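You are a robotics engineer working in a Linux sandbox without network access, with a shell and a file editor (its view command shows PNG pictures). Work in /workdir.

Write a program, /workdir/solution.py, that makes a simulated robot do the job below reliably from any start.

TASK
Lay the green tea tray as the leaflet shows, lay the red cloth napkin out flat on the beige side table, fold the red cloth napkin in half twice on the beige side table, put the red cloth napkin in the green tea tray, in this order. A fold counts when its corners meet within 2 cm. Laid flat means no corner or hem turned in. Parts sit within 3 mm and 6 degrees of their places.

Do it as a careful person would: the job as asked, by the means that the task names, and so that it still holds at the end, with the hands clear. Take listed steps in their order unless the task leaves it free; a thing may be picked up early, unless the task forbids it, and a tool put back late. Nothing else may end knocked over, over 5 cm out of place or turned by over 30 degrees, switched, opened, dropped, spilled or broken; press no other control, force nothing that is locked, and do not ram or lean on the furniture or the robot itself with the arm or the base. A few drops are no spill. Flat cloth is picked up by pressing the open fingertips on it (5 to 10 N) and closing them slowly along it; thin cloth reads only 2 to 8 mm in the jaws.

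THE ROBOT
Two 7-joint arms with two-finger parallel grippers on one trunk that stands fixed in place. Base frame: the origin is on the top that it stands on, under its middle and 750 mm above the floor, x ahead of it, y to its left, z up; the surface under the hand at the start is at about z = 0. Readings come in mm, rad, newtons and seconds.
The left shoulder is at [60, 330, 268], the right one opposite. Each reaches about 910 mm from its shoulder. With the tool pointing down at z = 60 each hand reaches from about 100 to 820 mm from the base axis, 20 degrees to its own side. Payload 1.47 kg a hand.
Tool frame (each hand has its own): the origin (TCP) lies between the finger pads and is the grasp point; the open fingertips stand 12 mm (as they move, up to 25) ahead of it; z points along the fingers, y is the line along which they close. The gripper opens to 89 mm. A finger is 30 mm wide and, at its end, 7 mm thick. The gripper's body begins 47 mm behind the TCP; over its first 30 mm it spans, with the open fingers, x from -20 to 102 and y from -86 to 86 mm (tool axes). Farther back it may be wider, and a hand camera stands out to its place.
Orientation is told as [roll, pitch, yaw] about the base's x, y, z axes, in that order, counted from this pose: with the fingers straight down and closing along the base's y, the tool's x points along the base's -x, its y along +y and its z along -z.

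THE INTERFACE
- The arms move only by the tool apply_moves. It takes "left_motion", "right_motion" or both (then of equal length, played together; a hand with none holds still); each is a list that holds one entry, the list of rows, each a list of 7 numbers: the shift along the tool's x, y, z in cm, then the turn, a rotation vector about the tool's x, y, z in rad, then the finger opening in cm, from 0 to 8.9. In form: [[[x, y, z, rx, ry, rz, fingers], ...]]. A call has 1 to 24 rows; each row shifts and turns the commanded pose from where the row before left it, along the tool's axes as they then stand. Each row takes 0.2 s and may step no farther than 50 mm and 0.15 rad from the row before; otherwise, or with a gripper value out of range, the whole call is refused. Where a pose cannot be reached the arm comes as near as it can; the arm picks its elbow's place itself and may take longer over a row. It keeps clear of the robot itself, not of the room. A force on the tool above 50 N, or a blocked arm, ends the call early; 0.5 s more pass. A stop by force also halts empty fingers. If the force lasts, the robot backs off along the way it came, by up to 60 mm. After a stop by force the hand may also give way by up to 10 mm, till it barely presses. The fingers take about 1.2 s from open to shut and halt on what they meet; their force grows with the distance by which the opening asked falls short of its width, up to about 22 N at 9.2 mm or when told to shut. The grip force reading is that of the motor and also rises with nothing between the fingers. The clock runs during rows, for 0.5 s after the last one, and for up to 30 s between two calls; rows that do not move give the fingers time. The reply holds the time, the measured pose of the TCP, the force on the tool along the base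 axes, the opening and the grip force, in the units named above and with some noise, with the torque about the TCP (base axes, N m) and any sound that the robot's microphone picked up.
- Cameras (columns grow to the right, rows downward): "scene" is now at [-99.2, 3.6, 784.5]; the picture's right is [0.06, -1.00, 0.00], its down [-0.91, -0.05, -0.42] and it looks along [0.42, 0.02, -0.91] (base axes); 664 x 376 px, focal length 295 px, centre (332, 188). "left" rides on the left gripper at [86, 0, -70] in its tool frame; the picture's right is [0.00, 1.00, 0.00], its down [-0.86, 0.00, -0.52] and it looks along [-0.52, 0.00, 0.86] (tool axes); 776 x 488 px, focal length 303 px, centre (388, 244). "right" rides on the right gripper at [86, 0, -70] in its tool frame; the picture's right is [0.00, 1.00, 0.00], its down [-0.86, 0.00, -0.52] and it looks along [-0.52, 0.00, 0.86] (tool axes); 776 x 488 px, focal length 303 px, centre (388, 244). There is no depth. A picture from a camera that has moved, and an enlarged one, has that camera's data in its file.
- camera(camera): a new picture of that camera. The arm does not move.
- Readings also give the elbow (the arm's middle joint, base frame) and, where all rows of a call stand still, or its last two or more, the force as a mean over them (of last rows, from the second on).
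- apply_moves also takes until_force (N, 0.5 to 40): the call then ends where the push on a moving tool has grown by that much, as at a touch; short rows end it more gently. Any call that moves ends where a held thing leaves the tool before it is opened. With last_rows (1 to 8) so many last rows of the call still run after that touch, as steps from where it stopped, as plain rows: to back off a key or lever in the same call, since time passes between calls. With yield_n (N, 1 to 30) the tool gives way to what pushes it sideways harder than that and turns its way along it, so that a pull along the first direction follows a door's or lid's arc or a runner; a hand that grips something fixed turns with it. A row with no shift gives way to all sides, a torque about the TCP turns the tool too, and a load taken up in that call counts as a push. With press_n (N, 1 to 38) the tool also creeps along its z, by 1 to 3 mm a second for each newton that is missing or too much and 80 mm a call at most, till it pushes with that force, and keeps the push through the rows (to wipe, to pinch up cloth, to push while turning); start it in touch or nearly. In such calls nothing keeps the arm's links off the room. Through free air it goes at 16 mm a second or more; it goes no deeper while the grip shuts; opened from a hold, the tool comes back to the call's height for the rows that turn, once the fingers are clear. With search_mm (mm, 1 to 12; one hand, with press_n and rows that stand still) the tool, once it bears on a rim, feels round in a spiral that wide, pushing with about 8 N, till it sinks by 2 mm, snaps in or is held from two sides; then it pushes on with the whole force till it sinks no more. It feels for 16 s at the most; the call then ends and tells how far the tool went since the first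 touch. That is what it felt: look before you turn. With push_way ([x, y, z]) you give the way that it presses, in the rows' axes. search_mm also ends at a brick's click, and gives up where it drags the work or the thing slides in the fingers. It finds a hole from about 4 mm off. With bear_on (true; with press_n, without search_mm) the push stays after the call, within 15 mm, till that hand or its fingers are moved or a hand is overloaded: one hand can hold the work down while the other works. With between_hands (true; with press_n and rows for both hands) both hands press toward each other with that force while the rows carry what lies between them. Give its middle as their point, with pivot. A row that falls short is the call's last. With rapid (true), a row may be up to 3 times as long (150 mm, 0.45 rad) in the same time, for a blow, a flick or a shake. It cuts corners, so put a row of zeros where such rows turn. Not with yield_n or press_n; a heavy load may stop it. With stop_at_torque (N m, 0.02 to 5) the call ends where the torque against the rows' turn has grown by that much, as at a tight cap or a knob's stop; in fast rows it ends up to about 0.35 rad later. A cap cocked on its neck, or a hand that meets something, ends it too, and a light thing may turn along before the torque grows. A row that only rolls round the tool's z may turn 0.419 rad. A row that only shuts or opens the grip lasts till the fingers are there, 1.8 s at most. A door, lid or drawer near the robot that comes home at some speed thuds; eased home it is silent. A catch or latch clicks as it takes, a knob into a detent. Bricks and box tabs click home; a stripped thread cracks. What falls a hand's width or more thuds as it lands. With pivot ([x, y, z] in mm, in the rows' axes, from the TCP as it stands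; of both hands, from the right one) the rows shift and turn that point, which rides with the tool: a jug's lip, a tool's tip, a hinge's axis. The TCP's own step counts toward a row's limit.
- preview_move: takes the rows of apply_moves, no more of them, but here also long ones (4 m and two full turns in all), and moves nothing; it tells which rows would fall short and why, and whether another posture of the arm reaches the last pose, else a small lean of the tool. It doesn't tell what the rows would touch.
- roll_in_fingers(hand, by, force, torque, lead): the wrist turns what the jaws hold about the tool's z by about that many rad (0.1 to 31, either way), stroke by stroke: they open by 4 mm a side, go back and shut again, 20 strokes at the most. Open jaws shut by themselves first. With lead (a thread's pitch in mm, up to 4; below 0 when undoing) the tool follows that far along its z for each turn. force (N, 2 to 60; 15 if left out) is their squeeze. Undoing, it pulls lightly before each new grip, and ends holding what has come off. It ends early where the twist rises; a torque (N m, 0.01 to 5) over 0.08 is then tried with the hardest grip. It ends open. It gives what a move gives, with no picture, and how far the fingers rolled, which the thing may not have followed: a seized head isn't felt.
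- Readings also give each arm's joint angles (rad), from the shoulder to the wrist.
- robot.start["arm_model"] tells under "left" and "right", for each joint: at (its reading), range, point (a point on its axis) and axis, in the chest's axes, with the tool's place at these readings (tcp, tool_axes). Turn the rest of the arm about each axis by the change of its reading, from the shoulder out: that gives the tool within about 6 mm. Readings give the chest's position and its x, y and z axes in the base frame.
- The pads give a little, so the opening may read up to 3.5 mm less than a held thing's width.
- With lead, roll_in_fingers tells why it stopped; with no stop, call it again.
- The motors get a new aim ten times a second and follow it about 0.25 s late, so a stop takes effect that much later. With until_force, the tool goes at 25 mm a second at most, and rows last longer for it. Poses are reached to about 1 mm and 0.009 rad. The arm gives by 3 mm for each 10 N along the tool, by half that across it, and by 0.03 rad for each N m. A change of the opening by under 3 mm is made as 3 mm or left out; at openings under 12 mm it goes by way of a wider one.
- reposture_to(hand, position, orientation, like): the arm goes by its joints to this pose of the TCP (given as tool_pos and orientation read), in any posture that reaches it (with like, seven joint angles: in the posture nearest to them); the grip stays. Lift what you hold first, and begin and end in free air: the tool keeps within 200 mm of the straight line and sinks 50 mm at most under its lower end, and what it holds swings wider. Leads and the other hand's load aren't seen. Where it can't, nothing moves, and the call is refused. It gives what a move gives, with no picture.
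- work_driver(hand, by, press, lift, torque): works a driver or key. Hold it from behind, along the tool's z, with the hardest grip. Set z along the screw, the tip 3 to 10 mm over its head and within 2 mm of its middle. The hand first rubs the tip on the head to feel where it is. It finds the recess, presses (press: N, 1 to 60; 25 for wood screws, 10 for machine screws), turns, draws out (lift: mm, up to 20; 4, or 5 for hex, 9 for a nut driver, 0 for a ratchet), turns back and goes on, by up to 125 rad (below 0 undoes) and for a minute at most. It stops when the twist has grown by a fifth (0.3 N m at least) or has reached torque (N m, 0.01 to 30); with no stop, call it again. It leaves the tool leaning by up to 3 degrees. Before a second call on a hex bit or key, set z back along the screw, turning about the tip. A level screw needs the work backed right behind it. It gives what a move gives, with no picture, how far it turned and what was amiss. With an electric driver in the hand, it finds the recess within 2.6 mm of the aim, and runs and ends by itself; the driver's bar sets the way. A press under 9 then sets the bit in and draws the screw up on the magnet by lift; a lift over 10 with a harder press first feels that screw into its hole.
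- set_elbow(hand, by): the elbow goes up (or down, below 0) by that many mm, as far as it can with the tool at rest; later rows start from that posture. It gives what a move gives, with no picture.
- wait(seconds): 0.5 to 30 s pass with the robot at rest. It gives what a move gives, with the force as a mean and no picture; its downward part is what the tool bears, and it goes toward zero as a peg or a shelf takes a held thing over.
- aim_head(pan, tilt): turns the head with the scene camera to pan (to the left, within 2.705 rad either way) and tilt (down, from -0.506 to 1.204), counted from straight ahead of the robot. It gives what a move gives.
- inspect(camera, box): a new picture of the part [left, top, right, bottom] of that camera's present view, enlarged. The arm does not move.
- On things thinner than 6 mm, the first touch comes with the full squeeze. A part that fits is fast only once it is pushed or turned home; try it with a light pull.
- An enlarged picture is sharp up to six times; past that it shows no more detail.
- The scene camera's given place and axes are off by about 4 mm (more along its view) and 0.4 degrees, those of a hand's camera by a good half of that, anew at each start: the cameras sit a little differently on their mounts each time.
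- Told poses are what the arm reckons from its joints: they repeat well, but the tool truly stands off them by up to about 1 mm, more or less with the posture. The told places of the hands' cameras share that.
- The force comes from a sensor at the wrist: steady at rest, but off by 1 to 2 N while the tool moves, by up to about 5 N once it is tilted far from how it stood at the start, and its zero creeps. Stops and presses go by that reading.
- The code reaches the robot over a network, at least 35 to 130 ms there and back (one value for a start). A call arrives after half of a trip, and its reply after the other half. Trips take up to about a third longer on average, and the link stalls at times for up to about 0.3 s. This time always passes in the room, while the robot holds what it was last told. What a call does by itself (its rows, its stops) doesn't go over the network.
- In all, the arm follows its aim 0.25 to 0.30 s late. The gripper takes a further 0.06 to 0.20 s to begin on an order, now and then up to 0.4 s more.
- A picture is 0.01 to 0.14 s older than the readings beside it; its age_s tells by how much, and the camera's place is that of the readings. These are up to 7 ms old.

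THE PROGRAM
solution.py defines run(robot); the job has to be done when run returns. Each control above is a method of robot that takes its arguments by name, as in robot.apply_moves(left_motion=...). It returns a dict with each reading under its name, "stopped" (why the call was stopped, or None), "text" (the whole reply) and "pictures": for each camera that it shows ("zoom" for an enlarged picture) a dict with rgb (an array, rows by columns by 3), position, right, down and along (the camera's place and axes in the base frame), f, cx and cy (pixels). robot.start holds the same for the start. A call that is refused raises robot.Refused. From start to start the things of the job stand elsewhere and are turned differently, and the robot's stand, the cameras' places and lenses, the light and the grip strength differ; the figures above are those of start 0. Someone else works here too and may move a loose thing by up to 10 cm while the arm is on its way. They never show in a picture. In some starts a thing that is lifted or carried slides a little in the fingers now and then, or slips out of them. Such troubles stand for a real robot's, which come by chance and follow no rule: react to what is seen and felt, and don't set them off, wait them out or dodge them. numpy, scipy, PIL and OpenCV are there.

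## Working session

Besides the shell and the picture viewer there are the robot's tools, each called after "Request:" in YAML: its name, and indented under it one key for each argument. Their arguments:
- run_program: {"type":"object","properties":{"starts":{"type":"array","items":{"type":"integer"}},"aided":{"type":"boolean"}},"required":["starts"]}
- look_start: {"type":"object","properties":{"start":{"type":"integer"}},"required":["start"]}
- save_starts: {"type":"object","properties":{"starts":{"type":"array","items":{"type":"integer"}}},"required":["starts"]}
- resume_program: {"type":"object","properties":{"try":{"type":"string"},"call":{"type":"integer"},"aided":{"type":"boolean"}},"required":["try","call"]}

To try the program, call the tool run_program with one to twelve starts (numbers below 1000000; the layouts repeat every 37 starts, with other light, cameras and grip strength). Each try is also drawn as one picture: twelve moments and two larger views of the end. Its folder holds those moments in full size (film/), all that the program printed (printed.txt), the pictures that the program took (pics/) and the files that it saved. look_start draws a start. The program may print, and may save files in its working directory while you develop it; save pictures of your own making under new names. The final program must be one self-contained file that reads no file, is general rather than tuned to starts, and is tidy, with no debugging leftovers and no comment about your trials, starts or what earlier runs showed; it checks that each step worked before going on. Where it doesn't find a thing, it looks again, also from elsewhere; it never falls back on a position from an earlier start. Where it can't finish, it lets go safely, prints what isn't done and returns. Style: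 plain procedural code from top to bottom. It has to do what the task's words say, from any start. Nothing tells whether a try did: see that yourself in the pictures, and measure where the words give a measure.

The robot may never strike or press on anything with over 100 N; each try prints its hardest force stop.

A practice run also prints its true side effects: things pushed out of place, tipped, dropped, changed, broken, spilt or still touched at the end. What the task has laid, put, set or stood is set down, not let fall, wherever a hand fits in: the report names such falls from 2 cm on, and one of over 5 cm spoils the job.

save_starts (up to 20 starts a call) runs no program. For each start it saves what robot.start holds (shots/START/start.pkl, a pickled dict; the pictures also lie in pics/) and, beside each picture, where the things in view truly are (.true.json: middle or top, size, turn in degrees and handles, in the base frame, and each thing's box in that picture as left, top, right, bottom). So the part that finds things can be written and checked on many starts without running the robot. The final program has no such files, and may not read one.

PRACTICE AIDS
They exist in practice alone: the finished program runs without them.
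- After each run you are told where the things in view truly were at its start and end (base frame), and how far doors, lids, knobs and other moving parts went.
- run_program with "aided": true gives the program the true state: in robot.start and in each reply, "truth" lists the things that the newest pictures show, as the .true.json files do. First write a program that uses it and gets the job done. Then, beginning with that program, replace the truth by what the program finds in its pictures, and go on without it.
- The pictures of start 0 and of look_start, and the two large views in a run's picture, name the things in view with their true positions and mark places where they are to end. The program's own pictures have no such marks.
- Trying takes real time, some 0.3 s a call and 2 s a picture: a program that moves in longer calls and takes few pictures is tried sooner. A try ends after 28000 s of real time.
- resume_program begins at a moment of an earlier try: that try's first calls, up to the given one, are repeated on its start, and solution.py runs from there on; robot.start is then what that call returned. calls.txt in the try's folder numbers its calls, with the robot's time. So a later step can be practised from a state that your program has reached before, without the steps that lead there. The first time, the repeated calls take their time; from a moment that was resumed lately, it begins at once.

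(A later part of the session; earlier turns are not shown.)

```bash
cd /workdir; cat src/tray.py src/dev.py lib.py whole.py
```

```text
# ---------------------------------------------------------------- the tea things

def find_table_and_tray():
    """Look round with the head; returns about where the tray is."""
    extents, tray = [], None
    for pan, tilt in ((0.0, 1.1), (0.35, 1.0), (-0.35, 1.0), (-0.6, 1.15)):
        call("aim_head", pan=pan, tilt=tilt)
        table, spot = table_and_tray(picture("scene"))
        extents += list(table or [])
        tray = spot if tray is None else tray
        if extents and tray is not None and np.ptp(extents, axis=0)[1] > 750:
            break
    if not extents or tray is None:
        raise RuntimeError("the table and the tray were not found")
    now["table"] = np.min(extents, 0), np.max(extents, 0)
    return tray


def find_row(near):
    """Find the rings with the right hand's camera, and correct that camera by views from both ends of the row."""
    views, rows = [], []
    rise("right", 170.0)
    for yaw, shift, z in ((1.3, (-20, 0), 170), (-1.3, (-20, 0), 170), (-0.9, (-100, 40), 260), (0.9, (-100, -40), 260)):
        near = rows[0][:2] if rows else near
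        spot = at(near + shift, z)
        travel("right", spot, easy_yaw("right", spot, yaw))
        pic = picture("right")
        row = find_rings(pic, near)
        if row is not None:
            views.append(remounted(pic, -now["mount"].get("right", np.zeros(6))))
            rows.append(row)
            now["row"] = row
        if len(views) >= 2:
            mount, row, misfit = calibrate(views, rows)
            note("calibrated", mount, row, misfit)
            if misfit < 0.35:
                now["mount"]["right"], now["row"] = mount, row
                break
    if not rows:
        raise RuntimeError("the tray's rings were not found")


def on_tray(xy, margin=0.0):
    """Whether points lie within the tray's outline, widened by a margin."""
    x, y, way = now["row"]
    d = np.asarray(xy)[..., :2] - [x, y]
    return (abs(d @ heading(way) + RING_AHEAD) < TRAY[0] + margin) & (abs(d @ heading(way + np.pi / 2)) < TRAY[1] + margin)


def wanted(kind):
    return [k for k, _ in SETTING].count(kind) - [p["kind"] for p in now["laid"]].count(kind)


def notice(pic):
    """Bring the list of parts that are yet to be laid up to date; returns those seen in this picture."""
    lo, hi = now["table"]
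    near = pic["position"][:2]
    span = 1.6 * pic["position"][2]
    lo, hi = np.maximum([60, lo[1]], near - span), np.minimum(hi, near + span)
    seen = [p for p in find_parts(pic, PARTS, lo, hi) if all(np.linalg.norm(p["foot"][:2] - q["foot"][:2]) > 50 for q in now["laid"])]
    seen = [p for p in seen if p["score"] > 0.6 and (p["foot"][0] < now["row"][0] + 50 or p["foot"][1] > now["row"][1] + 140)]
    for p in seen:
        if on_tray(p["foot"]):
            p["foot"] = fit_rims(pic, PARTS[p["kind"]]["rims"], at(p["foot"], TRAY_FLOOR))[0]
    unseen = [p for p in now["parts"] if all(np.linalg.norm(p["foot"] - q["foot"]) > 40 for q in seen)]
    unseen.sort(key=lambda p: -np.linalg.norm(project(pic, p["foot"]) - [pic["cx"], pic["cy"] - 60]))
    now["parts"] = [p for kind in PARTS for p in [q for q in seen + unseen if q["kind"] == kind][:wanted(kind)]]
    grid = mesh(lo, hi, 12.0, 20.0)
    values, visible = sample(pic, grid, tints(pic))
    red = grid[visible & (values[..., 1] > 0.5)][:, :2]
    hidden = [xy for xy in now["cloth"] if not sample(pic, at(xy, 20.0)[None])[1][0]]
    now["cloth"] = hidden + list(red)
    return seen


def survey(kind=None):
    """Look over the table until the parts that are still wanted, or one of the given kind, are known."""
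    hi, row = now["table"][1], now["row"]
    for hand, spot, wish in (("left", (hi[0] - 300, hi[1] - 210, 370), 0.0), ("left", (hi[0] - 300, hi[1] - 420, 370), 0.0),
                             ("left", (hi[0] - 330, hi[1] - 300, 370), -1.6), ("left", (hi[0] - 330, hi[1] - 300, 370), 1.6),
                             ("right", (row[0] - 110, row[1] + 250, 330), 1.2), ("right", (row[0] - 110, row[1], 300), 1.2)):
        take_turn(hand)
        rise(hand, HOVER)
        travel(hand, np.array(spot), easy_yaw(hand, spot, wish), grip=OPEN)
        notice(picture(hand))
        kinds = [p["kind"] for p in now["parts"]]
        if kind in kinds or all(kinds.count(k) == wanted(k) for k in PARTS):
            return True
    return False


def holds(hand, kind):
    return abs(width(hand) - PARTS[kind]["width"]) < 5


def take(hand, kind, foot, yaw, gap, lift=22.0):
    """From above a part: go down round it, grip it and lift it a little. Returns where its foot is in the tool's axes."""
    shape = PARTS[kind]
    z = foot[2] + shape["tips"] + tips_ahead(shape["width"])
    move({hand: [{"p": at(foot, position(hand)[2]), "yaw": yaw, "grip": gap}, {"p": at(foot, foot[2] + shape["height"] + 32)}]})
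    blocked = go(hand, p=at(foot, z), step=5, options={"until_force": 6.0})["stopped"]
    if not blocked:
        offset = attitude(hand).T @ (foot - position(hand))
        go(hand, grip=shape["width"] + 3.0)
        go(hand, grip=max(shape["width"] - 12.0, 0.0))
        if holds(hand, kind):
            go(hand, p=position(hand) + [0, 0, lift], step=12)
        if holds(hand, kind):
            return offset * [1, 0, 1]
    note("take failed", blocked, width(hand))
    let_go(hand, gap)
    return None


def let_go(hand, gap):
    go(hand, grip=gap)
    p = position(hand)
    move({hand: [{"p": p + [0, 0, 20], "step": 10}, {"p": at(p, max(HOVER, p[2] + 60))}]})


def pick(hand, part):
    """Pick up a part after looking again from right above it. Returns its foot in the tool's axes, or None."""
    kind = part["kind"]
    gap = min(PARTS[kind]["width"] + 22.0, OPEN)
    grasp = part["foot"] + [0, 0, PARTS[kind]["tips"] + tips_ahead(gap)]
    take_turn(hand)
    yaw = roomy_yaw(hand, grasp, gap, obstacles(but=part))
    rise(hand, HOVER)
    travel(hand, at(grasp, HOVER), yaw, then=[{"p": grasp}], grip=OPEN)
    seen = [p for p in notice(picture(hand)) if p["kind"] == kind and np.linalg.norm(p["foot"] - part["foot"]) < 15]
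    now["parts"] = [p for p in now["parts"] if p is not part and not any(p is q for q in seen)]
    if not seen:
        return None
    check(kind, seen[0]["foot"], room(at(seen[0]["foot"], grasp[2]), yaw, gap, obstacles()))
    offset = take(hand, kind, seen[0]["foot"], yaw, gap)
    if offset is None:
        notice(picture(hand))
    return offset


def carry(hand, kind, offset, xy, yaw, height):
    """Carry a part to a point, no higher than the things along the way ask for. Returns whether it is still held."""
    here, things = position(hand), obstacles()
    things = things[things[:, 3] < 100]
    line = np.vstack([np.linspace(a, b, 20) for a, b in pairs([s[:2] for s in plan(hand, route(hand, at(xy, here[2]), yaw))])])
    near = np.linalg.norm(things[:, None, :2] - line, axis=-1).min(1) - things[:, 2]
    under = max(np.max(things[near < 75, 3], initial=0.0), np.max(things[near < 140, 3], initial=0.0) - offset[2] - 42)
    z = max(under + 18, height) + offset[2]
    go(hand, p=at(here, z), step=25)
    if holds(hand, kind):
        travel(hand, at(xy, z), yaw)
    return holds(hand, kind)


def set_down(hand, kind, offset, foot):
    """Lower a held part until it stands at foot. Returns how far above that it met something (None: it is gone)."""
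    p = foot - attitude(hand) @ offset
    go(hand, p=p + [0, 0, 4], step=4, options={"until_force": 4.0})
    if not now["reply"]["stopped"]:
        go(hand, p=p - [0, 0, 6], step=1.0, options={"until_force": 3.0})
    return position(hand)[2] - p[2] if holds(hand, kind) else None


def look_for_lost(hand):
    """After a part has left the fingers: look at where it was."""
    note("LOST", position(hand))
    go(hand, p=at(position(hand), HOVER + 60), grip=OPEN)
    notice(keep("lost%d" % now["reply"]["clock"], picture(hand)))


def stand_aside(hand, kind, offset):
    """Stand a held part on a free spot that both hands reach."""
    things, row = obstacles(), now["row"]
    best = np.array([390.0, max(row[1] + 280, -60.0)])
    spots = mesh(best - [90, 50], best + [110, 130], 20.0, 0.0).reshape(-1, 3)
    spots = [s for s in spots if max(reach(h, s) for h in HANDS) < REACH - 30]
    spot = max(spots, key=lambda s: min((np.linalg.norm(things[:, :2] - s[:2], axis=1) - things[:, 2]).min(), 140) - 0.05 * np.linalg.norm(s[:2] - best))
    yaw = roomy_yaw(hand, at(spot, offset[2]), OPEN, things)
    if carry(hand, kind, offset, spot[:2], yaw, 22.0 if hand == "left" else 38.0):
        go(hand, p=at(spot, offset[2] + 18), step=20)
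        if set_down(hand, kind, offset, spot) is not None:
            now["parts"].append({"kind": kind, "foot": spot, "score": 1.0})
            return let_go(hand, min(PARTS[kind]["width"] + 22.0, OPEN))
    look_for_lost(hand)


def fetch(kind):
    """Get a part of this kind into the right hand; returns its foot in the tool's axes."""
    for _ in range(10):
        part = min((p for p in now["parts"] if p["kind"] == kind), key=lambda p: reach("right", p["foot"]), default=None)
        if part is None:
            if not survey(kind):
                raise RuntimeError(f"no upright {kind} was found")
            continue
        hand = "right" if part["foot"][1] < now["row"][1] + 470 and reach("right", part["foot"]) < REACH else "left"
        offset = pick(hand, part)
        if offset is not None and hand == "right":
            return offset
        if offset is not None:
            stand_aside("left", kind, offset)
    raise RuntimeError(f"the {kind} could not be picked up")


def ring_yaw(ring):
    """The fingers close across the row, and the camera is on the side away from the pot."""
    return now["row"][2] + (np.pi / 2 if ring == 0 else -np.pi / 2)


def seat(kind, ring):
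    """Where a part's foot belongs: on its ring, or between that and the middle of the part under it."""
    under = [p["off"] for p in now["laid"] if p["ring"] == ring and p["kind"] == PARTS[kind].get("on")]
    return ring_feet(now["row"])[ring] + at(0.7 * under[0] if under else (0, 0), PARTS[kind]["seat"])


def seat_held(kind, foot, offset):
    """From above its place, set the right hand's part down there; if it does not go home, stand it aside."""
    top = foot - attitude("right") @ offset + [0, 0, PARTS[kind]["sink"] + 5]
    move({"right": [{"p": at(top, position("right")[2]), "step": 30}, {"p": top, "step": 15}]})
    high = set_down("right", kind, offset, foot) if holds("right", kind) else None
    note("set down", kind, high, force("right"))
    if high is None:
        look_for_lost("right")
    elif high > (2.2 if "on" in PARTS[kind] else 9.0):
        go("right", p=top + [0, 0, 10], step=10)
        stand_aside("right", kind, offset + [0, 0, 2])
    else:
        let_go("right", PARTS[kind]["width"] + 7.0)
        return True
    return False


def place(kind, ring, offset):
    """Carry the right hand's part to its place, if the tray still lies as it did. Returns whether it was let go there."""
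    front = ring_feet(now["row"])[ring][:2] - 100 * heading(now["row"][2])
    if not carry("right", kind, offset, front, ring_yaw(ring), 40.0):
        look_for_lost("right")
        return False
    pic = picture("right")
    fits = [(*fit_rims(pic, RING, foot), foot) for foot in ring_feet(now["row"])]
    note("front", [(seen[:2] - foot[:2], round(share, 2)) for seen, share, foot in fits])
    if not any(share > 0.35 and np.linalg.norm(seen - foot) < 3 for seen, share, foot in fits):
        stand_aside("right", kind, offset)
        look_at_tray_again()
        return False
    rise("right", seat(kind, ring)[2] + PARTS[kind]["sink"] + 15 + offset[2])
    return seat_held(kind, seat(kind, ring), offset)


def look_at_tray_again():
    park("right")
    find_row(find_table_and_tray() + RING_AHEAD * heading(0.0))
    for part in now["laid"]:
        part["foot"] = at(ring_feet(now["row"])[part["ring"]], part["foot"][2])


def sight(kind, ring):
    """From above a ring: the foot of the part on it, and how far that is off the ring's middle; None if it is not there."""
    for _ in range(2):
        foot, yaw = seat(kind, ring), ring_yaw(ring)
        travel("right", at(foot - 45 * tool(yaw)[:, 0], HOVER + 15), yaw)
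        pic = keep("sight%d" % now["reply"]["clock"], picture("right"))
        middle, share = fit_rims(pic, RING, ring_feet(now["row"])[ring])
        if share > 0.3:
            seen = find_near(pic, kind, foot, 22.0)
            note("sight", kind, (middle - ring_feet(now["row"])[ring])[:2], share, seen if seen is None else (seen - middle)[:2])
            check(kind, ring_feet(now["row"])[ring], "vs ring")
            now["row"][:2] += (middle - ring_feet(now["row"])[ring])[:2]
            return None if seen is None else (seen, (seen - middle)[:2])
        look_at_tray_again()
    return None


def true_up(kind, ring):
    """Measure a part against its ring, and take and set it again while it is off. Returns how far off it stays."""
    for allowed in (1.6, 1.8, 2.1, 2.6):
        seen = sight(kind, ring)
        if seen is None:
            notice(picture("right"))
            return None
        foot, off = seen
        if np.linalg.norm(off) < allowed:
            return off
        offset = take("right", kind, foot, ring_yaw(ring), PARTS[kind]["width"] + 9.0, PARTS[kind]["sink"] + 5)
        if offset is not None and not seat_held(kind, seat(kind, ring), offset):
            return None
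    raise RuntimeError(f"the {kind} does not sit on its place")


def lay(kind, ring):
    for _ in range(6):
        off = true_up(kind, ring) if place(kind, ring, fetch(kind)) else None
        if off is not None:
            return now["laid"].append({"kind": kind, "ring": ring, "foot": seat(kind, ring), "off": off})
    raise RuntimeError(f"the {kind} could not be set on its place")


def lay_tray():
    for hand in HANDS:
        straighten(hand)
    find_row(find_table_and_tray() + RING_AHEAD * heading(0.0))
    survey()
    for kind, ring in SETTING:
        lay(kind, ring)

def truth(name):
    return [t for t in now["reply"].get("truth", []) if name in t["name"]]


def box3(c, r, z0, z1):
    return [[c[0] + a, c[1] + b, z] for a in (-r, r) for b in (-r, r) for z in (z0, z1)]


def say(tag, hand):
    r = now["reply"]
    print(tag, "t", r["clock"], hand[0], r[hand + "_tool_pos"], r[hand + "_orientation"], "F", r[hand + "_wrist_force"], "w", width(hand), r[hand + "_grip_force"], r["stopped"] or "")


def nap(tag=""):
    t = truth("napkin")
    if not t:
        print(tag, "napkin not seen"); return None
    t = t[0]
    print(tag, "nap", np.array(t["own_corners"]).astype(int).tolist(), "top", t["top_z"], "open", t["lies_open"], {k: v for k, v in t.items() if k not in ("name", "centre", "corners", "top_z", "own_corners", "lies_open", "box")})
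    return np.array(t["own_corners"])


def keep(name, pic, **more):
    import pickle
    pickle.dump(dict(pic=pic, truth=now["reply"].get("truth"), reply={k: v for k, v in now["reply"].items() if k != "pictures"}, **more), open(name + ".pkl", "wb"))
    return pic


def note(*a):
    np.set_printoptions(precision=2, suppress=True, linewidth=200)
    with open("log.txt", "a") as f:
        print(round(now["reply"]["clock"]), *[round(float(x), 2) if isinstance(x, (float, np.floating)) else x for x in a], file=f)


def check(kind, foot, extra):
    t = [t for t in now["reply"].get("truth", []) if t["name"].endswith(kind)]
    if t:
        t = min(t, key=lambda t: np.linalg.norm(np.array(t["centre"][:2]) - foot[:2]))
        note("  true", kind, foot, "err", foot[:2] - t["centre"][:2], t["foot_top_z"], "tilt", t["tilt"], extra)


def check_held(hand, kind, offset):
    keep(f"held_{kind}_{round(now['reply']['clock'])}", picture(hand), offset=offset)
    check(kind, position(hand) + attitude(hand) @ offset, "held")


_call = call


def call(name, **args):
    r = _call(name, **args)
    if r.get("stopped") and "as much as was asked" not in r["stopped"]:
        note("STOP", name, r["stopped"])
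    odd = [l for l in r["text"].split("\n") if not l.startswith(("clock", "left_", "right_", "chest", "head pan", "left joints", "right joints")) and not any(w in l for w in ("hardest press", "stops so far", "as much as was asked", "stopped in row"))]
    if odd and name not in ("camera", "inspect") and odd != now.get("odd"):
        note("TEXT", name, odd)
        now["odd"] = odd
    if "left_elbow" in r:
        import json
        with open("joints.txt", "a") as f:
            print(json.dumps([name, r["clock"]] + [r[h + k] for h in HANDS for k in ("_tool_pos", "_orientation", "_joint angles", "_elbow", "_wrist_force", "_gripper_width")]), file=f)
    return r


ARM = {'left': {'at': [0.4222, -0.42883, -0.11886, 2.28394, -0.05358, 1.28578, -2.81679], 'range': [[-3.05433, 3.05433], [-2.02458, 2.05949], [-3.05433, 3.05433], [-0.05236, 3.15905], [-3.05433, 3.05433], [-1.65806, 3.10669], [-3.05433, 3.05433]], 'point': [[60.0, 330.0, 0.0], [60.0, 330.0, 0.0], [-51.1, 379.9, 266.5], [-5.4, 366.2, 288.2], [327.6, 256.9, 265.6], [327.6, 256.9, 265.6], [399.4, 232.5, 168.5]], 'axis': [[0.0, 0.0, -1.0], [0.4098, 0.9122, 0.0], [0.3793, -0.1704, -0.9094], [0.3086, 0.9499, -0.0493], [-0.9079, 0.3096, 0.2827], [0.3233, 0.9463, 0.0021], [0.0008, -0.0025, 1.0]], 'slides': [False, False, False, False, False, False, False], 'tcp': [399.3, 232.9, 18.7], 'tool_axes': [[-1.0, 0.0044, 0.0008], [0.0044, 1.0, 0.0025], [-0.0008, 0.0025, -1.0]]}, 'right': {'at': [0.89658, -0.35483, -0.25552, 2.15094, -0.08849, 1.33745, -2.46423], 'range': [[-3.05433, 3.05433], [-2.02458, 2.05949], [-3.05433, 3.05433], [-0.05236, 3.15905], [-3.05433, 3.05433], [-1.65806, 3.10669], [-3.05433, 3.05433]], 'point': [[60.0, -330.0, 0.0], [60.0, -330.0, 0.0], [-3.6, -409.5, 274.8], [36.5, -380.6, 292.4], [314.5, -166.0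, 287.8], [314.5, -166.0, 287.8], [373.5, -118.4, 190.6]], 'axis': [[0.0, 0.0, 1.0], [-0.7812, 0.6243, 0.0], [-0.2169, -0.2714, 0.9377], [-0.6078, 0.7892, 0.0878], [0.7578, 0.6095, -0.2328], [-0.6264, 0.7795, 0.0019], [-0.0024, 0.0005, -1.0]], 'slides': [False, False, False, False, False, False, False], 'tcp': [373.1, -118.3, 40.8], 'tool_axes': [[-1.0, 0.0005, 0.0024], [0.0005, 1.0, 0.0005], [-0.0024, 0.0005, -1.0]]}}


def resume(robot, tray):
    now.update(robot=robot, reply=robot.start, arm=ARM, chest=np.array([0.0, 0.0, 268.0]))
    if "left_tool_pos" not in robot.start:
        call("wait", seconds=0.5)
    now["grip"] = {h: OPEN if width(h) > 85 else (0.0 if width(h) < 9 else width(h)) for h in HANDS}
    now["table"] = np.array([tray[0] - 415.0, tray[1] - 260]), np.array([tray[0] + 362.0, tray[1] + 915])
    now["row"] = np.array([tray[0] + 107.5, tray[1], 0.0])
    now["laid"] = [{"kind": k, "ring": r, "foot": seat(k, r), "off": np.zeros(2)} for k, r in SETTING]


def top_view(name, centre, half=300):
    pic = keep(name, zoom("scene", picture("scene"), box3(centre, half, 0, 20)))
    return nap(name)

def tag(name):
    return "%04d_%s" % (now["reply"]["clock"], name)


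def state(name):
    t = truth("napkin")
    if t:
        t = t[0]
        c = np.array(t["own_corners"])
        d = lambda i, j: int(np.linalg.norm(c[i] - c[j]))
        note("  ==", name, "open", t["lies_open"], "top", t["top_z"], c.astype(int).tolist(), "sides", [d(0, 1), d(1, 2), d(2, 3), d(3, 0)], "diag", [d(0, 2), d(1, 3)])


def saw(pic, shape):
    keep(tag("view"), pic, shape={**shape, "patch": shape["patch"].astype(bool), "stripes": shape["stripes"].astype(np.float16)})
    state("view")
    note("  saw", round(shape["share"], 3), box_of(shape)[2], round(box_of(shape)[3], 3), len(now.get("folds", [])), [(t["p"].astype(int).tolist(), int(np.degrees(t["angle"])), round(float(t["square"]), 1)) for t in tips_of(shape)])


def film(name):
    keep(tag(name), picture("scene"))
    state(name)


def leaves(name, way):
    keep(tag(name), picture("scene"))
    t = truth("napkin")
    if t:
        c = np.array(t[0]["own_corners"])
        d = c[:, :2] - fingertips("right")[:2]
        note("  ==", name, "along", (d @ heading(way)).round().astype(int), "across", (d @ heading(way + np.pi / 2)).round().astype(int), "z", c[:, 2].astype(int), "tips z", [round(fingertips(h)[2]) for h in HANDS], "w", [width(h) for h in HANDS])


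T0 = time.time()


def time_check():
    if time.time() - T0 > LIMIT * 60:
        raise RuntimeError("time is up")
LIMIT = 50


def run(robot):
    begin(robot)
    try:
        lay_tray()
        note("TRAY DONE", round((time.time() - T0) / 60, 1))
        print("napkin", do_napkin())
    except Exception as e:
        import traceback
        print("FAILED", traceback.format_exc() if not isinstance(e, RuntimeError) else e)
    note("END", round((time.time() - T0) / 60, 1))
```

```bash
cd /workdir; cat src/napsee.py src/cloth.py
```

```text
# ---------------------------------------------------------------- seeing the napkin

def cloth_layers(pic, grid):
    """Redness, yellowness and sight of each cell of a level grid; what the dark fingers cover counts as unseen."""
    values, seen = sample(pic, grid, tints(pic))
    fingers = (values[..., 0] < 4.0) & (values[..., 1] < 0.3) & (values[..., 1] > -0.2)
    fingers = cv2.morphologyEx(fingers.astype(np.uint8), cv2.MORPH_OPEN, disc(4))
    return values[..., 1], values[..., 2], seen & ~cv2.dilate(fingers, disc(4)).astype(bool)


def shape_of(grid, red, yellow, seen):
    """The napkin on a grid: its patch, stripes, outline, middle and share of its full area. None if it is not there."""
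    strong = seen & (red > 0.5)
    if strong.sum() * CELL ** 2 < 1500:
        return None
    patch = cv2.morphologyEx((seen & (red > 0.48 * np.percentile(red[strong], 70))).astype(np.uint8), cv2.MORPH_CLOSE, disc(4))
    patch = ndimage.binary_fill_holes(blobs(cv2.morphologyEx(patch, cv2.MORPH_OPEN, disc(1)))[0])
    plain, bright = np.percentile(yellow[patch], [40, 96])
    border = max(cv2.findContours(patch.astype(np.uint8), cv2.RETR_EXTERNAL, cv2.CHAIN_APPROX_NONE)[0], key=len)[:, 0, ::-1]
    hidden = ~ndimage.binary_erosion(seen, disc(3))[tuple(border.T)]
    return {"origin": grid[0, 0, :2], "patch": patch.astype(np.float32), "stripes": np.clip((yellow - plain) / (bright - plain), 0, 1) * patch,
            "outline": grid[tuple(border.T)][:, :2], "hidden": hidden, "middle": grid[patch][:, :2].mean(0), "share": patch.sum() * (CELL / SIDE) ** 2}


def read(shape, layer, points):
    """A layer of a shape at points of the table."""
    cells = (np.asarray(points) - shape["origin"]) / CELL
    return ndimage.map_coordinates(shape[layer], np.moveaxis(cells, -1, 0), order=1)


def in_frame(origin, way, along, across):
    """Points given along a direction and to the left of it."""
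    return origin + np.asarray(along, float)[..., None] * heading(way) + np.asarray(across, float)[..., None] * heading(way + np.pi / 2)


def squareness(shape, tip, way):
    """How much a tip looks like a corner that lies flat: a right angle with its two stripes at their distance (0 to 1)."""
    best, run, shifts = 0.0, np.arange(10.0, 62.0, 4.0), np.arange(-4.0, 4.1, 2.0)[:, None]
    for turn in (-0.12, -0.06, 0.0, 0.06, 0.12):
        edge = way + turn - np.pi / 4
        stripes = min(read(shape, "stripes", in_frame(tip, edge, *uv)).mean(-1).max() for uv in ((MARGIN + shifts, run), (run, MARGIN + shifts)))
        inside, outside = (read(shape, "patch", [in_frame(tip, edge, run, d), in_frame(tip, edge, d, run)]).mean() for d in (5.0, -6.0))
        best = max(best, min(stripes / 0.6, 1.0) * inside * (1 - outside))
    return best


def tips_of(shape):
    """The outline's tips, each with its place, the way into the cloth, its angle and how much it is a flat corner."""
    outline, angles = shape["outline"], np.arange(72) * np.pi / 36
    spokes = heading(angles).T
    cover = np.mean([read(shape, "patch", outline[:, None] + r * spokes) for r in (14.0, 24.0, 34.0)], 0)
    opening = cover.mean(1) * 2 * np.pi
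    tips = []
    for i in np.argsort(opening):
        if opening[i] < 2.35 and not shape["hidden"][i] and all(np.linalg.norm(outline[i] - t["p"]) > 40 for t in tips):
            way = np.arctan2(*(cover[i] @ spokes)[::-1])
            near = outline[np.linalg.norm(outline - outline[i], axis=1) < 6]
            p = near[np.argsort(near @ heading(way))[:3]].mean(0) - 2 * heading(way)
            tips.append({"p": p, "way": way, "angle": opening[i], "square": squareness(shape, p, way)})
    return tips


def find_stripe(shape, start, way, span=22.0, swing=0.3):
    """The stripe that runs into the cloth near a point of its rim: where it meets the rim, and its direction. Or None."""
    shifts, run = np.arange(-span, span + 0.1, 0.5), np.arange(8.0, 80.0, 2.0)
    turns = np.arange(-swing, swing + 0.01, 0.02)
    score = np.array([read(shape, "stripes", in_frame(start, way + t, run, shifts[:, None])).mean(1) for t in turns])
    t, s = np.unravel_index(ndimage.gaussian_filter(score, (1, 2)).argmax(), score.shape)
    way, steps = way + turns[t], np.arange(-30.0, 30.0, 0.5)
    start = in_frame(start, way, 0.0, shifts[s])
    covered = read(shape, "patch", in_frame(start, way, steps[:, None], [-12, -8, 8, 12])).mean(1)
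    if score[t, s] < 0.5 or covered[0] > 0.3 or covered[-1] < 0.7:
        return None
    return in_frame(start, way, 30.0 - 0.5 * covered.sum(), 0.0), way


def box_of(shape):
    """The rectangle that fits the outline: its middle, the direction of its long side, its sides and how full it is."""
    centre, sides, angle = cv2.minAreaRect(shape["outline"].astype(np.float32))
    way = np.radians(angle) + (np.pi / 2 if sides[1] > sides[0] else 0.0)
    return np.array(centre), way, np.array(sorted(sides)[::-1]), shape["share"] * SIDE ** 2 / np.prod(sides)

# ---------------------------------------------------------------- handling cloth

def slack(hand, xy, z=30.0):
    """How far points are inside the space where a hand that points down may work at any yaw."""
    x, y = np.moveaxis(np.asarray(xy, float), -1, 0)
    (far, left), (row_x, row_y) = now["table"][1], now["row"][:2]
    own, other = (np.hypot(x - 60, y - 330 * s) for s in ((1, -1) if hand == "left" else (-1, 1)))
    leaflet = np.hypot(np.maximum(row_x + 90 - x, 0), np.maximum(y - row_y - 280, 0))
    beaker = np.hypot(x - row_x, y - row_y - RING_PITCH)
    nearest = 219 + (0.2 * max(640 - left, 0) if hand == "left" else 0)
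    return np.min([reach_at(z) - 12 - own, own - nearest + 0.12 * z, other - 187 + 0.06 * z, far - 120 - x, left - 115 - y, leaflet - 110, beaker - 145, y - row_y - 180, x - 165], 0)


def both_fit(left, right):
    """Whether the hands can work at these points, each clear of the other and of its arm."""
    def off_arm(p, hand, q):
        return np.linalg.norm(np.linspace(SHOULDER[hand], q, 30) - p, axis=1).min()

    return min(slack("left", left), slack("right", right), np.linalg.norm(left - right) - 225, off_arm(left, "right", right) - 170, off_arm(right, "left", left) - 170) > 0


def work_spot():
    return np.array([390.0, np.clip(now["row"][1] + 470, 40.0, 190.0)])


def find_lane(sides, half, path, wish, swing, size, goal, weights=(0.03, 0.03)):
    """Where to lay hanging cloth of a size down: the end of the way, its direction, and the path shortened to fit."""
    ends = mesh((180, now["row"][1] + 180), now["table"][1] - 110, 10.0, 0.0)[..., :2].reshape(-1, 2)
    best = (-np.inf,)
    for way in wish + np.linspace(-swing, swing, 2 * int(swing / 0.15) + 1):
        rims = [in_frame(ends, way, -back, side * size[1] / 2) for back in (0, size[0]) for side in (-1, 1)]
        lies = np.min([np.maximum(slack("left", p), slack("right", p)) for p in rims], 0)
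        merit = 0.25 * np.minimum(lies, 25) - abs(in_frame(ends, way, -size[0] / 2, 0.0) - goal) @ weights - 5 * abs(way - wish) / max(swing, 0.7)
        for scale in (1.0, 0.94, 0.88, 0.82, 0.76):
            free = np.min([slack(h, in_frame(ends, way, -back * scale, side * half), z + TIP) for h, side in sides.items() for back, z in path], 0)
            total = merit + 2 * np.minimum(free, 2) + 110 * scale
            if total.max() > best[0]:
                best = total.max(), ends[total.argmax()], way, [(back * scale, z) for back, z in path], free[total.argmax()], lies[total.argmax()]
    note("lane", best[1], best[2], best[3][0], "free", best[4], "lies", best[5])
    return best[1:4]


def lean_to(way, angle):
    """The lean that takes the wrist toward a direction."""
    return angle * heading(way + np.pi / 2)


def fingertips(hand):
    return position(hand) + TIP * attitude(hand)[:, 2]


def held_at(tips, lean):
    return {"p": tips - TIP * tool(0.0, lean)[:, 2], "lean": lean}


def unwrapped(hand, p, yaw):
    return azimuth(hand, p) - twist(hand, p, yaw)


def either_way(hand, p, yaw, turn, later):
    """Of a yaw at p and its opposite, the one that leaves the wrist most room for a turn and the points that follow."""
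    def spare(y):
        first = twist(hand, p, y)
        return min(3 * (np.pi - abs(first - np.pi)) - 0.7, 0.9, *(np.pi - abs(azimuth(hand, q) - y - turn - np.pi) for q in later))

    return max((unwrapped(hand, p, yaw + k * np.pi) for k in (0, 1)), key=lambda y: spare(y) - 0.02 * wrist_travel(hand, p, y))


def bear(holds, frames, step=25.0):
    """Carry cloth through frames (middle, direction, half the hands' distance, height of the fingertips).

    holds gives each hand's side of the direction, its yaw against it and its lean along it. Returns whether all still hold.
    """
    paths = {hand: [] for hand in holds}
    for middle, way, half, z in frames:
        for hand, (side, yaw, lean) in holds.items():
            tips = at(in_frame(middle, way, 0.0, side * half), z)
            yaw = np.clip(way + yaw, azimuth(hand, tips) - 2 * np.pi + 0.4, azimuth(hand, tips) - 0.4)
            paths[hand].append({**held_at(tips, lean_to(way, lean)), "yaw": yaw})
    return glide(paths, step) and all(width(h) > 1.2 for h in holds)


def lane_ends(lane, aside):
    return [in_frame(lane[0], lane[1], -back, aside) for back in (0, lane[2][0][0])]


def held_line(sides, lane):
    """The middle between the hands' fingertips, the way that they face (within half a turn of a lane's) and half their distance."""
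    left, right = fingertips("left")[:2], fingertips("right")[:2]
    way = np.arctan2(*(left - right)[::-1]) - sides["left"] * np.pi / 2
    return (left + right) / 2, lane[1] + wrap(way - lane[1]), np.linalg.norm(left - right) / 2


def lifting(middle, way, half, lane, new_half):
    """Frames that lift cloth from where it is held to the start of a lane."""
    end, new_way, path = lane
    first, last = np.r_[middle, way, half, min(path[0][1], 150)], np.r_[end - path[0][0] * heading(new_way), new_way, new_half, path[0][1]]
    steps = np.linspace(first, last, 2 + int(abs(new_way - way) / 0.5))
    return [(s[:2], *s[2:]) for s in steps]


def landing(lane, half):
    end, way, path = lane
    return [(end - back * heading(way), way, half, z) for back, z in path[1:]]


def apart(hand, by):
    """Where a hand is after it has gone away from the other one by some distance."""
    return position(hand) + by * unit(at(position(hand) - position("left" if hand == "right" else "right"), 0.0))


def pinch(spots, gap, top=4.0, inward=0.0):
    """Press the open fingertips on the cloth, close them along it and lift a little. Returns the widths that they hold."""
    move({h: [{"p": at(xy, position(h)[2]), "grip": gap}, {"p": at(xy, top + tips_ahead(gap) + 12), "step": 25}] for h, xy in spots.items()})
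    press_down(spots, PRESS)
    move({h: [{"p": apart(h, -inward), "grip": 14.0, "rows": int(gap / 6)}] for h in spots}, press_n=PRESS)
    weak = list(spots)
    for _ in range(3):
        move({h: [{"grip": 6.0}] for h in weak}, press_n=PRESS)
        move({h: [{"grip": 0.0}] for h in weak})
        weak = [h for h in weak if now["reply"][h + "_grip_force"] < 15]
        if not weak:
            break
    move({h: [{"p": position(h) + [0, 0, 8], "step": 8}] for h in spots})
    note("pinch", {h: (width(h), now["reply"][h + "_grip_force"], gap) for h in spots})
    return np.array([width(h) for h in spots])


def grasp(spots):
    """Pinch up tips of the napkin, again and wider where the fingers come up empty. Returns whether all hands hold it."""
    for gap in (46.0, 54.0):
        pinch(spots, gap, 22.0)
        spots = {h: xy for h, xy in spots.items() if width(h) < 1.4}
        if not spots:
            return True
    return False


def stretch(most):
    """Draw the hands apart until the cloth between them is taut; returns how far apart they then are."""
    left, right = position("left"), position("right")
    more = unit(left - right) * (most - np.linalg.norm(left - right)) / 2
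    move({"left": [{"p": left + more}], "right": [{"p": right - more}]}, 5.0, until_force=2.5)
    return np.linalg.norm(position("left") - position("right"))


def leave(hands, way, gap=22.0, ahead=25.0):
    """Open the fingers and go off the cloth, ahead and up."""
    move({h: [{"grip": gap, "rows": 2}] for h in hands})
    move({h: [{"p": position(h) + at(ahead * heading(way), 25), "step": 12}, {"p": position(h) + at(ahead * heading(way), 95)}] for h in hands})


def press_down(hands, press):
    """Bring the fingertips down on the cloth and press."""
    for hand in hands:
        go(hand, p=at(position(hand), tips_ahead(width(hand)) - 6), step=3, options={"until_force": 3.0})
    move({h: [{"rows": 3}] for h in hands}, press_n=press)


def unpinch(hands, gap, outward=0.0, lift=90.0):
    """Open the fingers along the table, which spreads the pinched ridge out again, and lift them."""
    press_down(hands, 5.0)
    move({h: [{"p": apart(h, outward), "grip": gap, "rows": int(gap / 6)}, {"rows": 2}] for h in hands}, press_n=5.0)
    move({h: [{"p": position(h) + [0, 0, 20], "step": 10}, {"p": position(h) + [0, 0, lift]}] for h in hands})


def give_up_hold(hands):
    """Lower what the hands still hold to the table and let it go."""
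    note("GIVE UP", [width(h) for h in hands])
    now["folds"] = []
    glide({h: [{"p": at(position(h), min(position(h)[2], 60.0))}] for h in hands}, 25.0)
    leave(hands, 0.0, 40.0, 0.0)


def hover(hand, xy, yaw, gap):
    """Go above a point of the napkin and look at it from there."""
    rise(hand, 110.0)
    travel(hand, at(xy, 120.0), yaw, then=[{"p": at(xy, 27.0)}], grip=gap)
    grid = mesh(xy - 130, xy + 130, CELL, 2.0)
    return shape_of(grid, *cloth_layers(keep(tag("hover_" + hand[0]), picture(hand)), grid))


def make_way(xy):
    """Before both hands go to their points: take the right one out of the left one's way to xy."""
    if np.linalg.norm(np.linspace(position("left")[:2], xy, 20) - position("right")[:2], axis=1).min() < 260:
        park("right")


def view_napkin():
    """The napkin's shape from above, in as many views as it takes to see all of it."""
    (_, right), (far, left) = now["table"]
    grid = mesh((-20, max(right, now["row"][1] - 160)), (far - 12, left - 12), CELL, 2.0)
    searches = [(250, left - 220), work_spot(), (500, left - 220), (330, now["row"][1] + 100)]
    layers, aim, looks = np.zeros((3,) + grid.shape[:2]), now["napkin"], 0
    while True:
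        hand = "left" if aim[1] > now["row"][1] + 200 else "right"
        spot = np.array([max(aim[0], 340.0), min(aim[1], left - 170)]) - SHOULDER[hand]
        spot = at(SHOULDER[hand] + unit(spot) * min(np.linalg.norm(spot), 540.0), 410.0)
        take_turn(hand)
        rise(hand, HOVER)
        travel(hand, spot, azimuth(hand, spot) + np.pi, lean=lean_to(azimuth(hand, spot), -0.2), grip=OPEN)
        pic = picture(hand)
        seen = np.array(cloth_layers(pic, grid))
        layers = np.where(seen[2] > 0, seen, layers)
        shape = shape_of(grid, layers[0], layers[1], layers[2] > 0)
        if shape is None and not searches:
            raise RuntimeError("the napkin was not found")
        looks += shape is not None
        if shape is not None and (shape["hidden"].mean() < 0.01 or looks == 3):
            now["napkin"] = shape["middle"]
            saw(pic, shape)
            return shape
        aim = searches.pop(0) if shape is None else shape["middle"] + 90 * unit(shape["outline"][shape["hidden"]].mean(0) - shape["middle"])


# ---------------------------------------------------------------- laying the napkin flat

def worth(tip):
    """How likely a tip is one of the napkin's corners."""
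    return max(tip["square"], 0.55 if tip["angle"] < 1.92 else 0.25)


def pinch_point(tip):
    return tip["p"] + np.clip(24 / np.tan(tip["angle"] / 2 - 0.07), 27, 45) * heading(tip["way"])


def hem_point(tip, side):
    """Where a flat corner is pinched so that the ridge stands square to the hem that is to be held."""
    return in_frame(tip["p"], tip["way"] - side * np.pi / 4, 13.0, side * 38.0)


def same_tip(shape, tip):
    """A tip as a closer view shows it, or None if the napkin no longer lies so."""
    if shape is None:
        return None
    near = [t for t in tips_of(shape) if np.linalg.norm(t["p"] - tip["p"]) < 18 and abs(wrap(t["way"] - tip["way"])) < 0.5]
    return near[0] if near else (tip if read(shape, "patch", [pinch_point(tip)])[0] > 0.5 and np.linalg.norm(shape["outline"] - tip["p"], axis=1).min() < 15 else None)


def facing(shape, left, right):
    """For two points of the rim: the way from the napkin's body to the line through them, and each hand's side of that way."""
    line = np.arctan2(*(left - right)[::-1])
    side = 1 if (left - shape["middle"]) @ heading(line - np.pi / 2) > 0 else -1
    return line - side * np.pi / 2, {"left": side, "right": -side}


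def hang_by(tip):
    """Lift the napkin by one tip until it hangs free, and draw it out along the table."""
    p = pinch_point(tip)
    hand = "left" if slack("left", p) > min(slack("right", p), 0) else "right"
    lane = find_lane({hand: 0}, 0.0, HANG, -np.pi / 2 if hand == "left" else np.pi / 2, 1.5, (420, 120), work_spot())
    end, way, path = lane
    turn = wrap(way + np.pi - tip["way"])
    yaw = either_way(hand, p, tip["way"], turn, [end - path[0][0] * heading(way), end])
    take_turn(hand)
    tip = same_tip(hover(hand, p, yaw, 46.0), tip)
    if tip is None:
        return
    p, holds, now["folds"] = pinch_point(tip), {hand: (0, yaw + turn - way, 0.0)}, []
    if not (grasp({hand: p}) and bear(holds, lifting(p, way - turn, 0.0, lane, 0.0), 35.0) and not film("hung") and bear(holds, landing(lane, 0.0))):
        return give_up_hold([hand])
    leave([hand], way, 40.0, 0.0)
    now["napkin"] = end - 190 * heading(way)


def spread_by_tips(shape, tips):
    """Lift the napkin by two tips, draw it taut between them and lay it down with its body trailing."""
    spots, holds = {h: pinch_point(tips[h]) for h in HANDS}, {}
    way, sides = facing(shape, *spots.values())
    lane = find_lane(sides, 142.0, SPREAD, (1 - sides["left"]) * np.pi / 2, 0.6, (SIDE, SIDE), work_spot())
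    make_way(spots["left"])
    for hand, side in sides.items():
        turn = wrap(way + np.pi + side * np.pi / 4 - tips[hand]["way"]) + wrap(lane[1] - way)
        yaw = either_way(hand, spots[hand], tips[hand]["way"], turn, lane_ends(lane, side * 142.0))
        tip = same_tip(hover(hand, spots[hand], yaw, 46.0), tips[hand])
        if tip is None:
            return
        spots[hand], holds[hand] = pinch_point(tip), (side, yaw + turn - lane[1], 0.0)
    now["folds"] = []
    half = np.linalg.norm(spots["left"] - spots["right"]) / 2
    if not (grasp(spots) and bear(holds, lifting(*held_line(sides, lane), lane, np.clip(half - 8, 112, 130)), 35.0)):
        return give_up_hold(HANDS)
    half = stretch(330.0) / 2 - 4
    film("taut")
    if half > 157:
        lane = find_lane(sides, 200.0, DIAGONAL, lane[1], 0.45, (230, 300), work_spot())
        bear(holds, [(lane[0] - lane[2][0][0] * heading(lane[1]), lane[1], half, lane[2][0][1])])
        half = stretch(420.0) / 2 - 4
    note("taut", 2 * half + 8)
    if not bear(holds, landing(lane, half)):
        return give_up_hold(HANDS)
    leave(HANDS, lane[1], 30.0, 10.0)
    now["napkin"] = lane[0] - 135 * heading(lane[1])


def spread_by_hem(shape, tips):
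    """Lift the napkin by a hem that lies straight, and lay it down again with its body trailing."""
    way, sides = facing(shape, *(tips[h]["p"] for h in HANDS))
    lane = find_lane(sides, 112.0, SPREAD, (1 - sides["left"]) * np.pi / 2, 0.6, (SIDE, SIDE), work_spot())
    spots, holds = {h: hem_point(tips[h], sides[h]) for h in HANDS}, {}
    make_way(spots["left"])
    for hand, side in sides.items():
        ridge = tips[hand]["way"] - side * np.pi / 4
        turn = wrap(way + np.pi - ridge) + wrap(lane[1] - way)
        yaw = either_way(hand, spots[hand], ridge, turn, lane_ends(lane, side * 112.0))
        tip = same_tip(hover(hand, spots[hand], yaw, 44.0), tips[hand])
        if tip is None:
            return
        spots[hand], holds[hand] = hem_point(tip, side), (side, yaw + turn - lane[1], 0.0)
    if pinch(spots, 44.0, 8.0, 17.0).min() < 1.4:
        return unpinch(HANDS, 44.0, 20.0)
    now["folds"] = []
    middle, way, half = held_line(sides, lane)
    if not bear(holds, lifting(middle, way, half, lane, half), 35.0):
        return give_up_hold(HANDS)
    half = stretch(260.0) / 2 - 3
    note("taut", 2 * half + 6)
    film("taut")
    if not bear(holds, landing(lane, half)):
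        return give_up_hold(HANDS)
    unpinch(HANDS, 44.0, 24.0)
    now["napkin"] = lane[0] - 140 * heading(lane[1])


def rate_pair(shape, left, right):
    """How promising it is to spread the napkin by two tips, and the way to do it."""
    distance, across = np.linalg.norm(left["p"] - right["p"]), unit(left["p"] - right["p"])[1]
    if across < -0.2 or distance < 225:
        return 0.0, None
    way, sides = facing(shape, left["p"], right["p"])
    askew = max(abs(wrap(way + np.pi + s * np.pi / 4 - t["way"])) for t, s in zip((left, right), sides.values()))
    if 280 < distance < 330 and askew < 0.35 and min(left["square"], right["square"]) > 0.55:
        if both_fit(hem_point(left, sides["left"]), hem_point(right, sides["right"])):
            return 3.0 + left["square"] + right["square"] + 0.2 * across, spread_by_hem
    if not both_fit(pinch_point(left), pinch_point(right)) or (distance > 375 and shape["share"] > 0.65):
        return 0.0, None
    return worth(left) + worth(right) + (0.7 if 265 < distance < 335 else 0.2 if distance > 375 else 0.0) + 0.1 * across, spread_by_tips


def unfold(shape):
    """One step toward a flat napkin: spread it by the two likeliest corners, or else hang it by one."""
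    tips = [t for t in tips_of(shape) if all(np.cos(t["way"] - fold) > 0 for fold in now["folds"])]
    choices = [(*rate_pair(shape, a, b), {"left": a, "right": b}) for a in tips for b in tips]
    value, spread, pair = max(choices, key=lambda c: c[0], default=(0.0, None, None))
    if value > 1.25:
        note(spread.__name__.upper(), value, [t["p"] for t in pair.values()])
        return spread(shape, pair)
    inner = [{"p": p, "way": np.arctan2(*(shape["middle"] - p)[::-1]), "angle": np.pi, "square": 0.0} for p in shape["outline"][::12]]
    reachable = [t for t in tips + inner if max(slack(h, pinch_point(t)) for h in HANDS) > 0]
    if not reachable:
        raise RuntimeError("the napkin lies out of reach")
    tip = max(reachable, key=lambda t: worth(t) - 0.2 * t["angle"] + np.linalg.norm(t["p"] - shape["middle"]) / 400)
    note("HANG", tip["p"], worth(tip))
    hang_by(tip)


def lies_flat(shape):
    corners = [t for t in tips_of(shape) if t["square"] > 0.75 and t["angle"] < 1.95]
    return len(corners) == 4 and shape["share"] > 0.935
```

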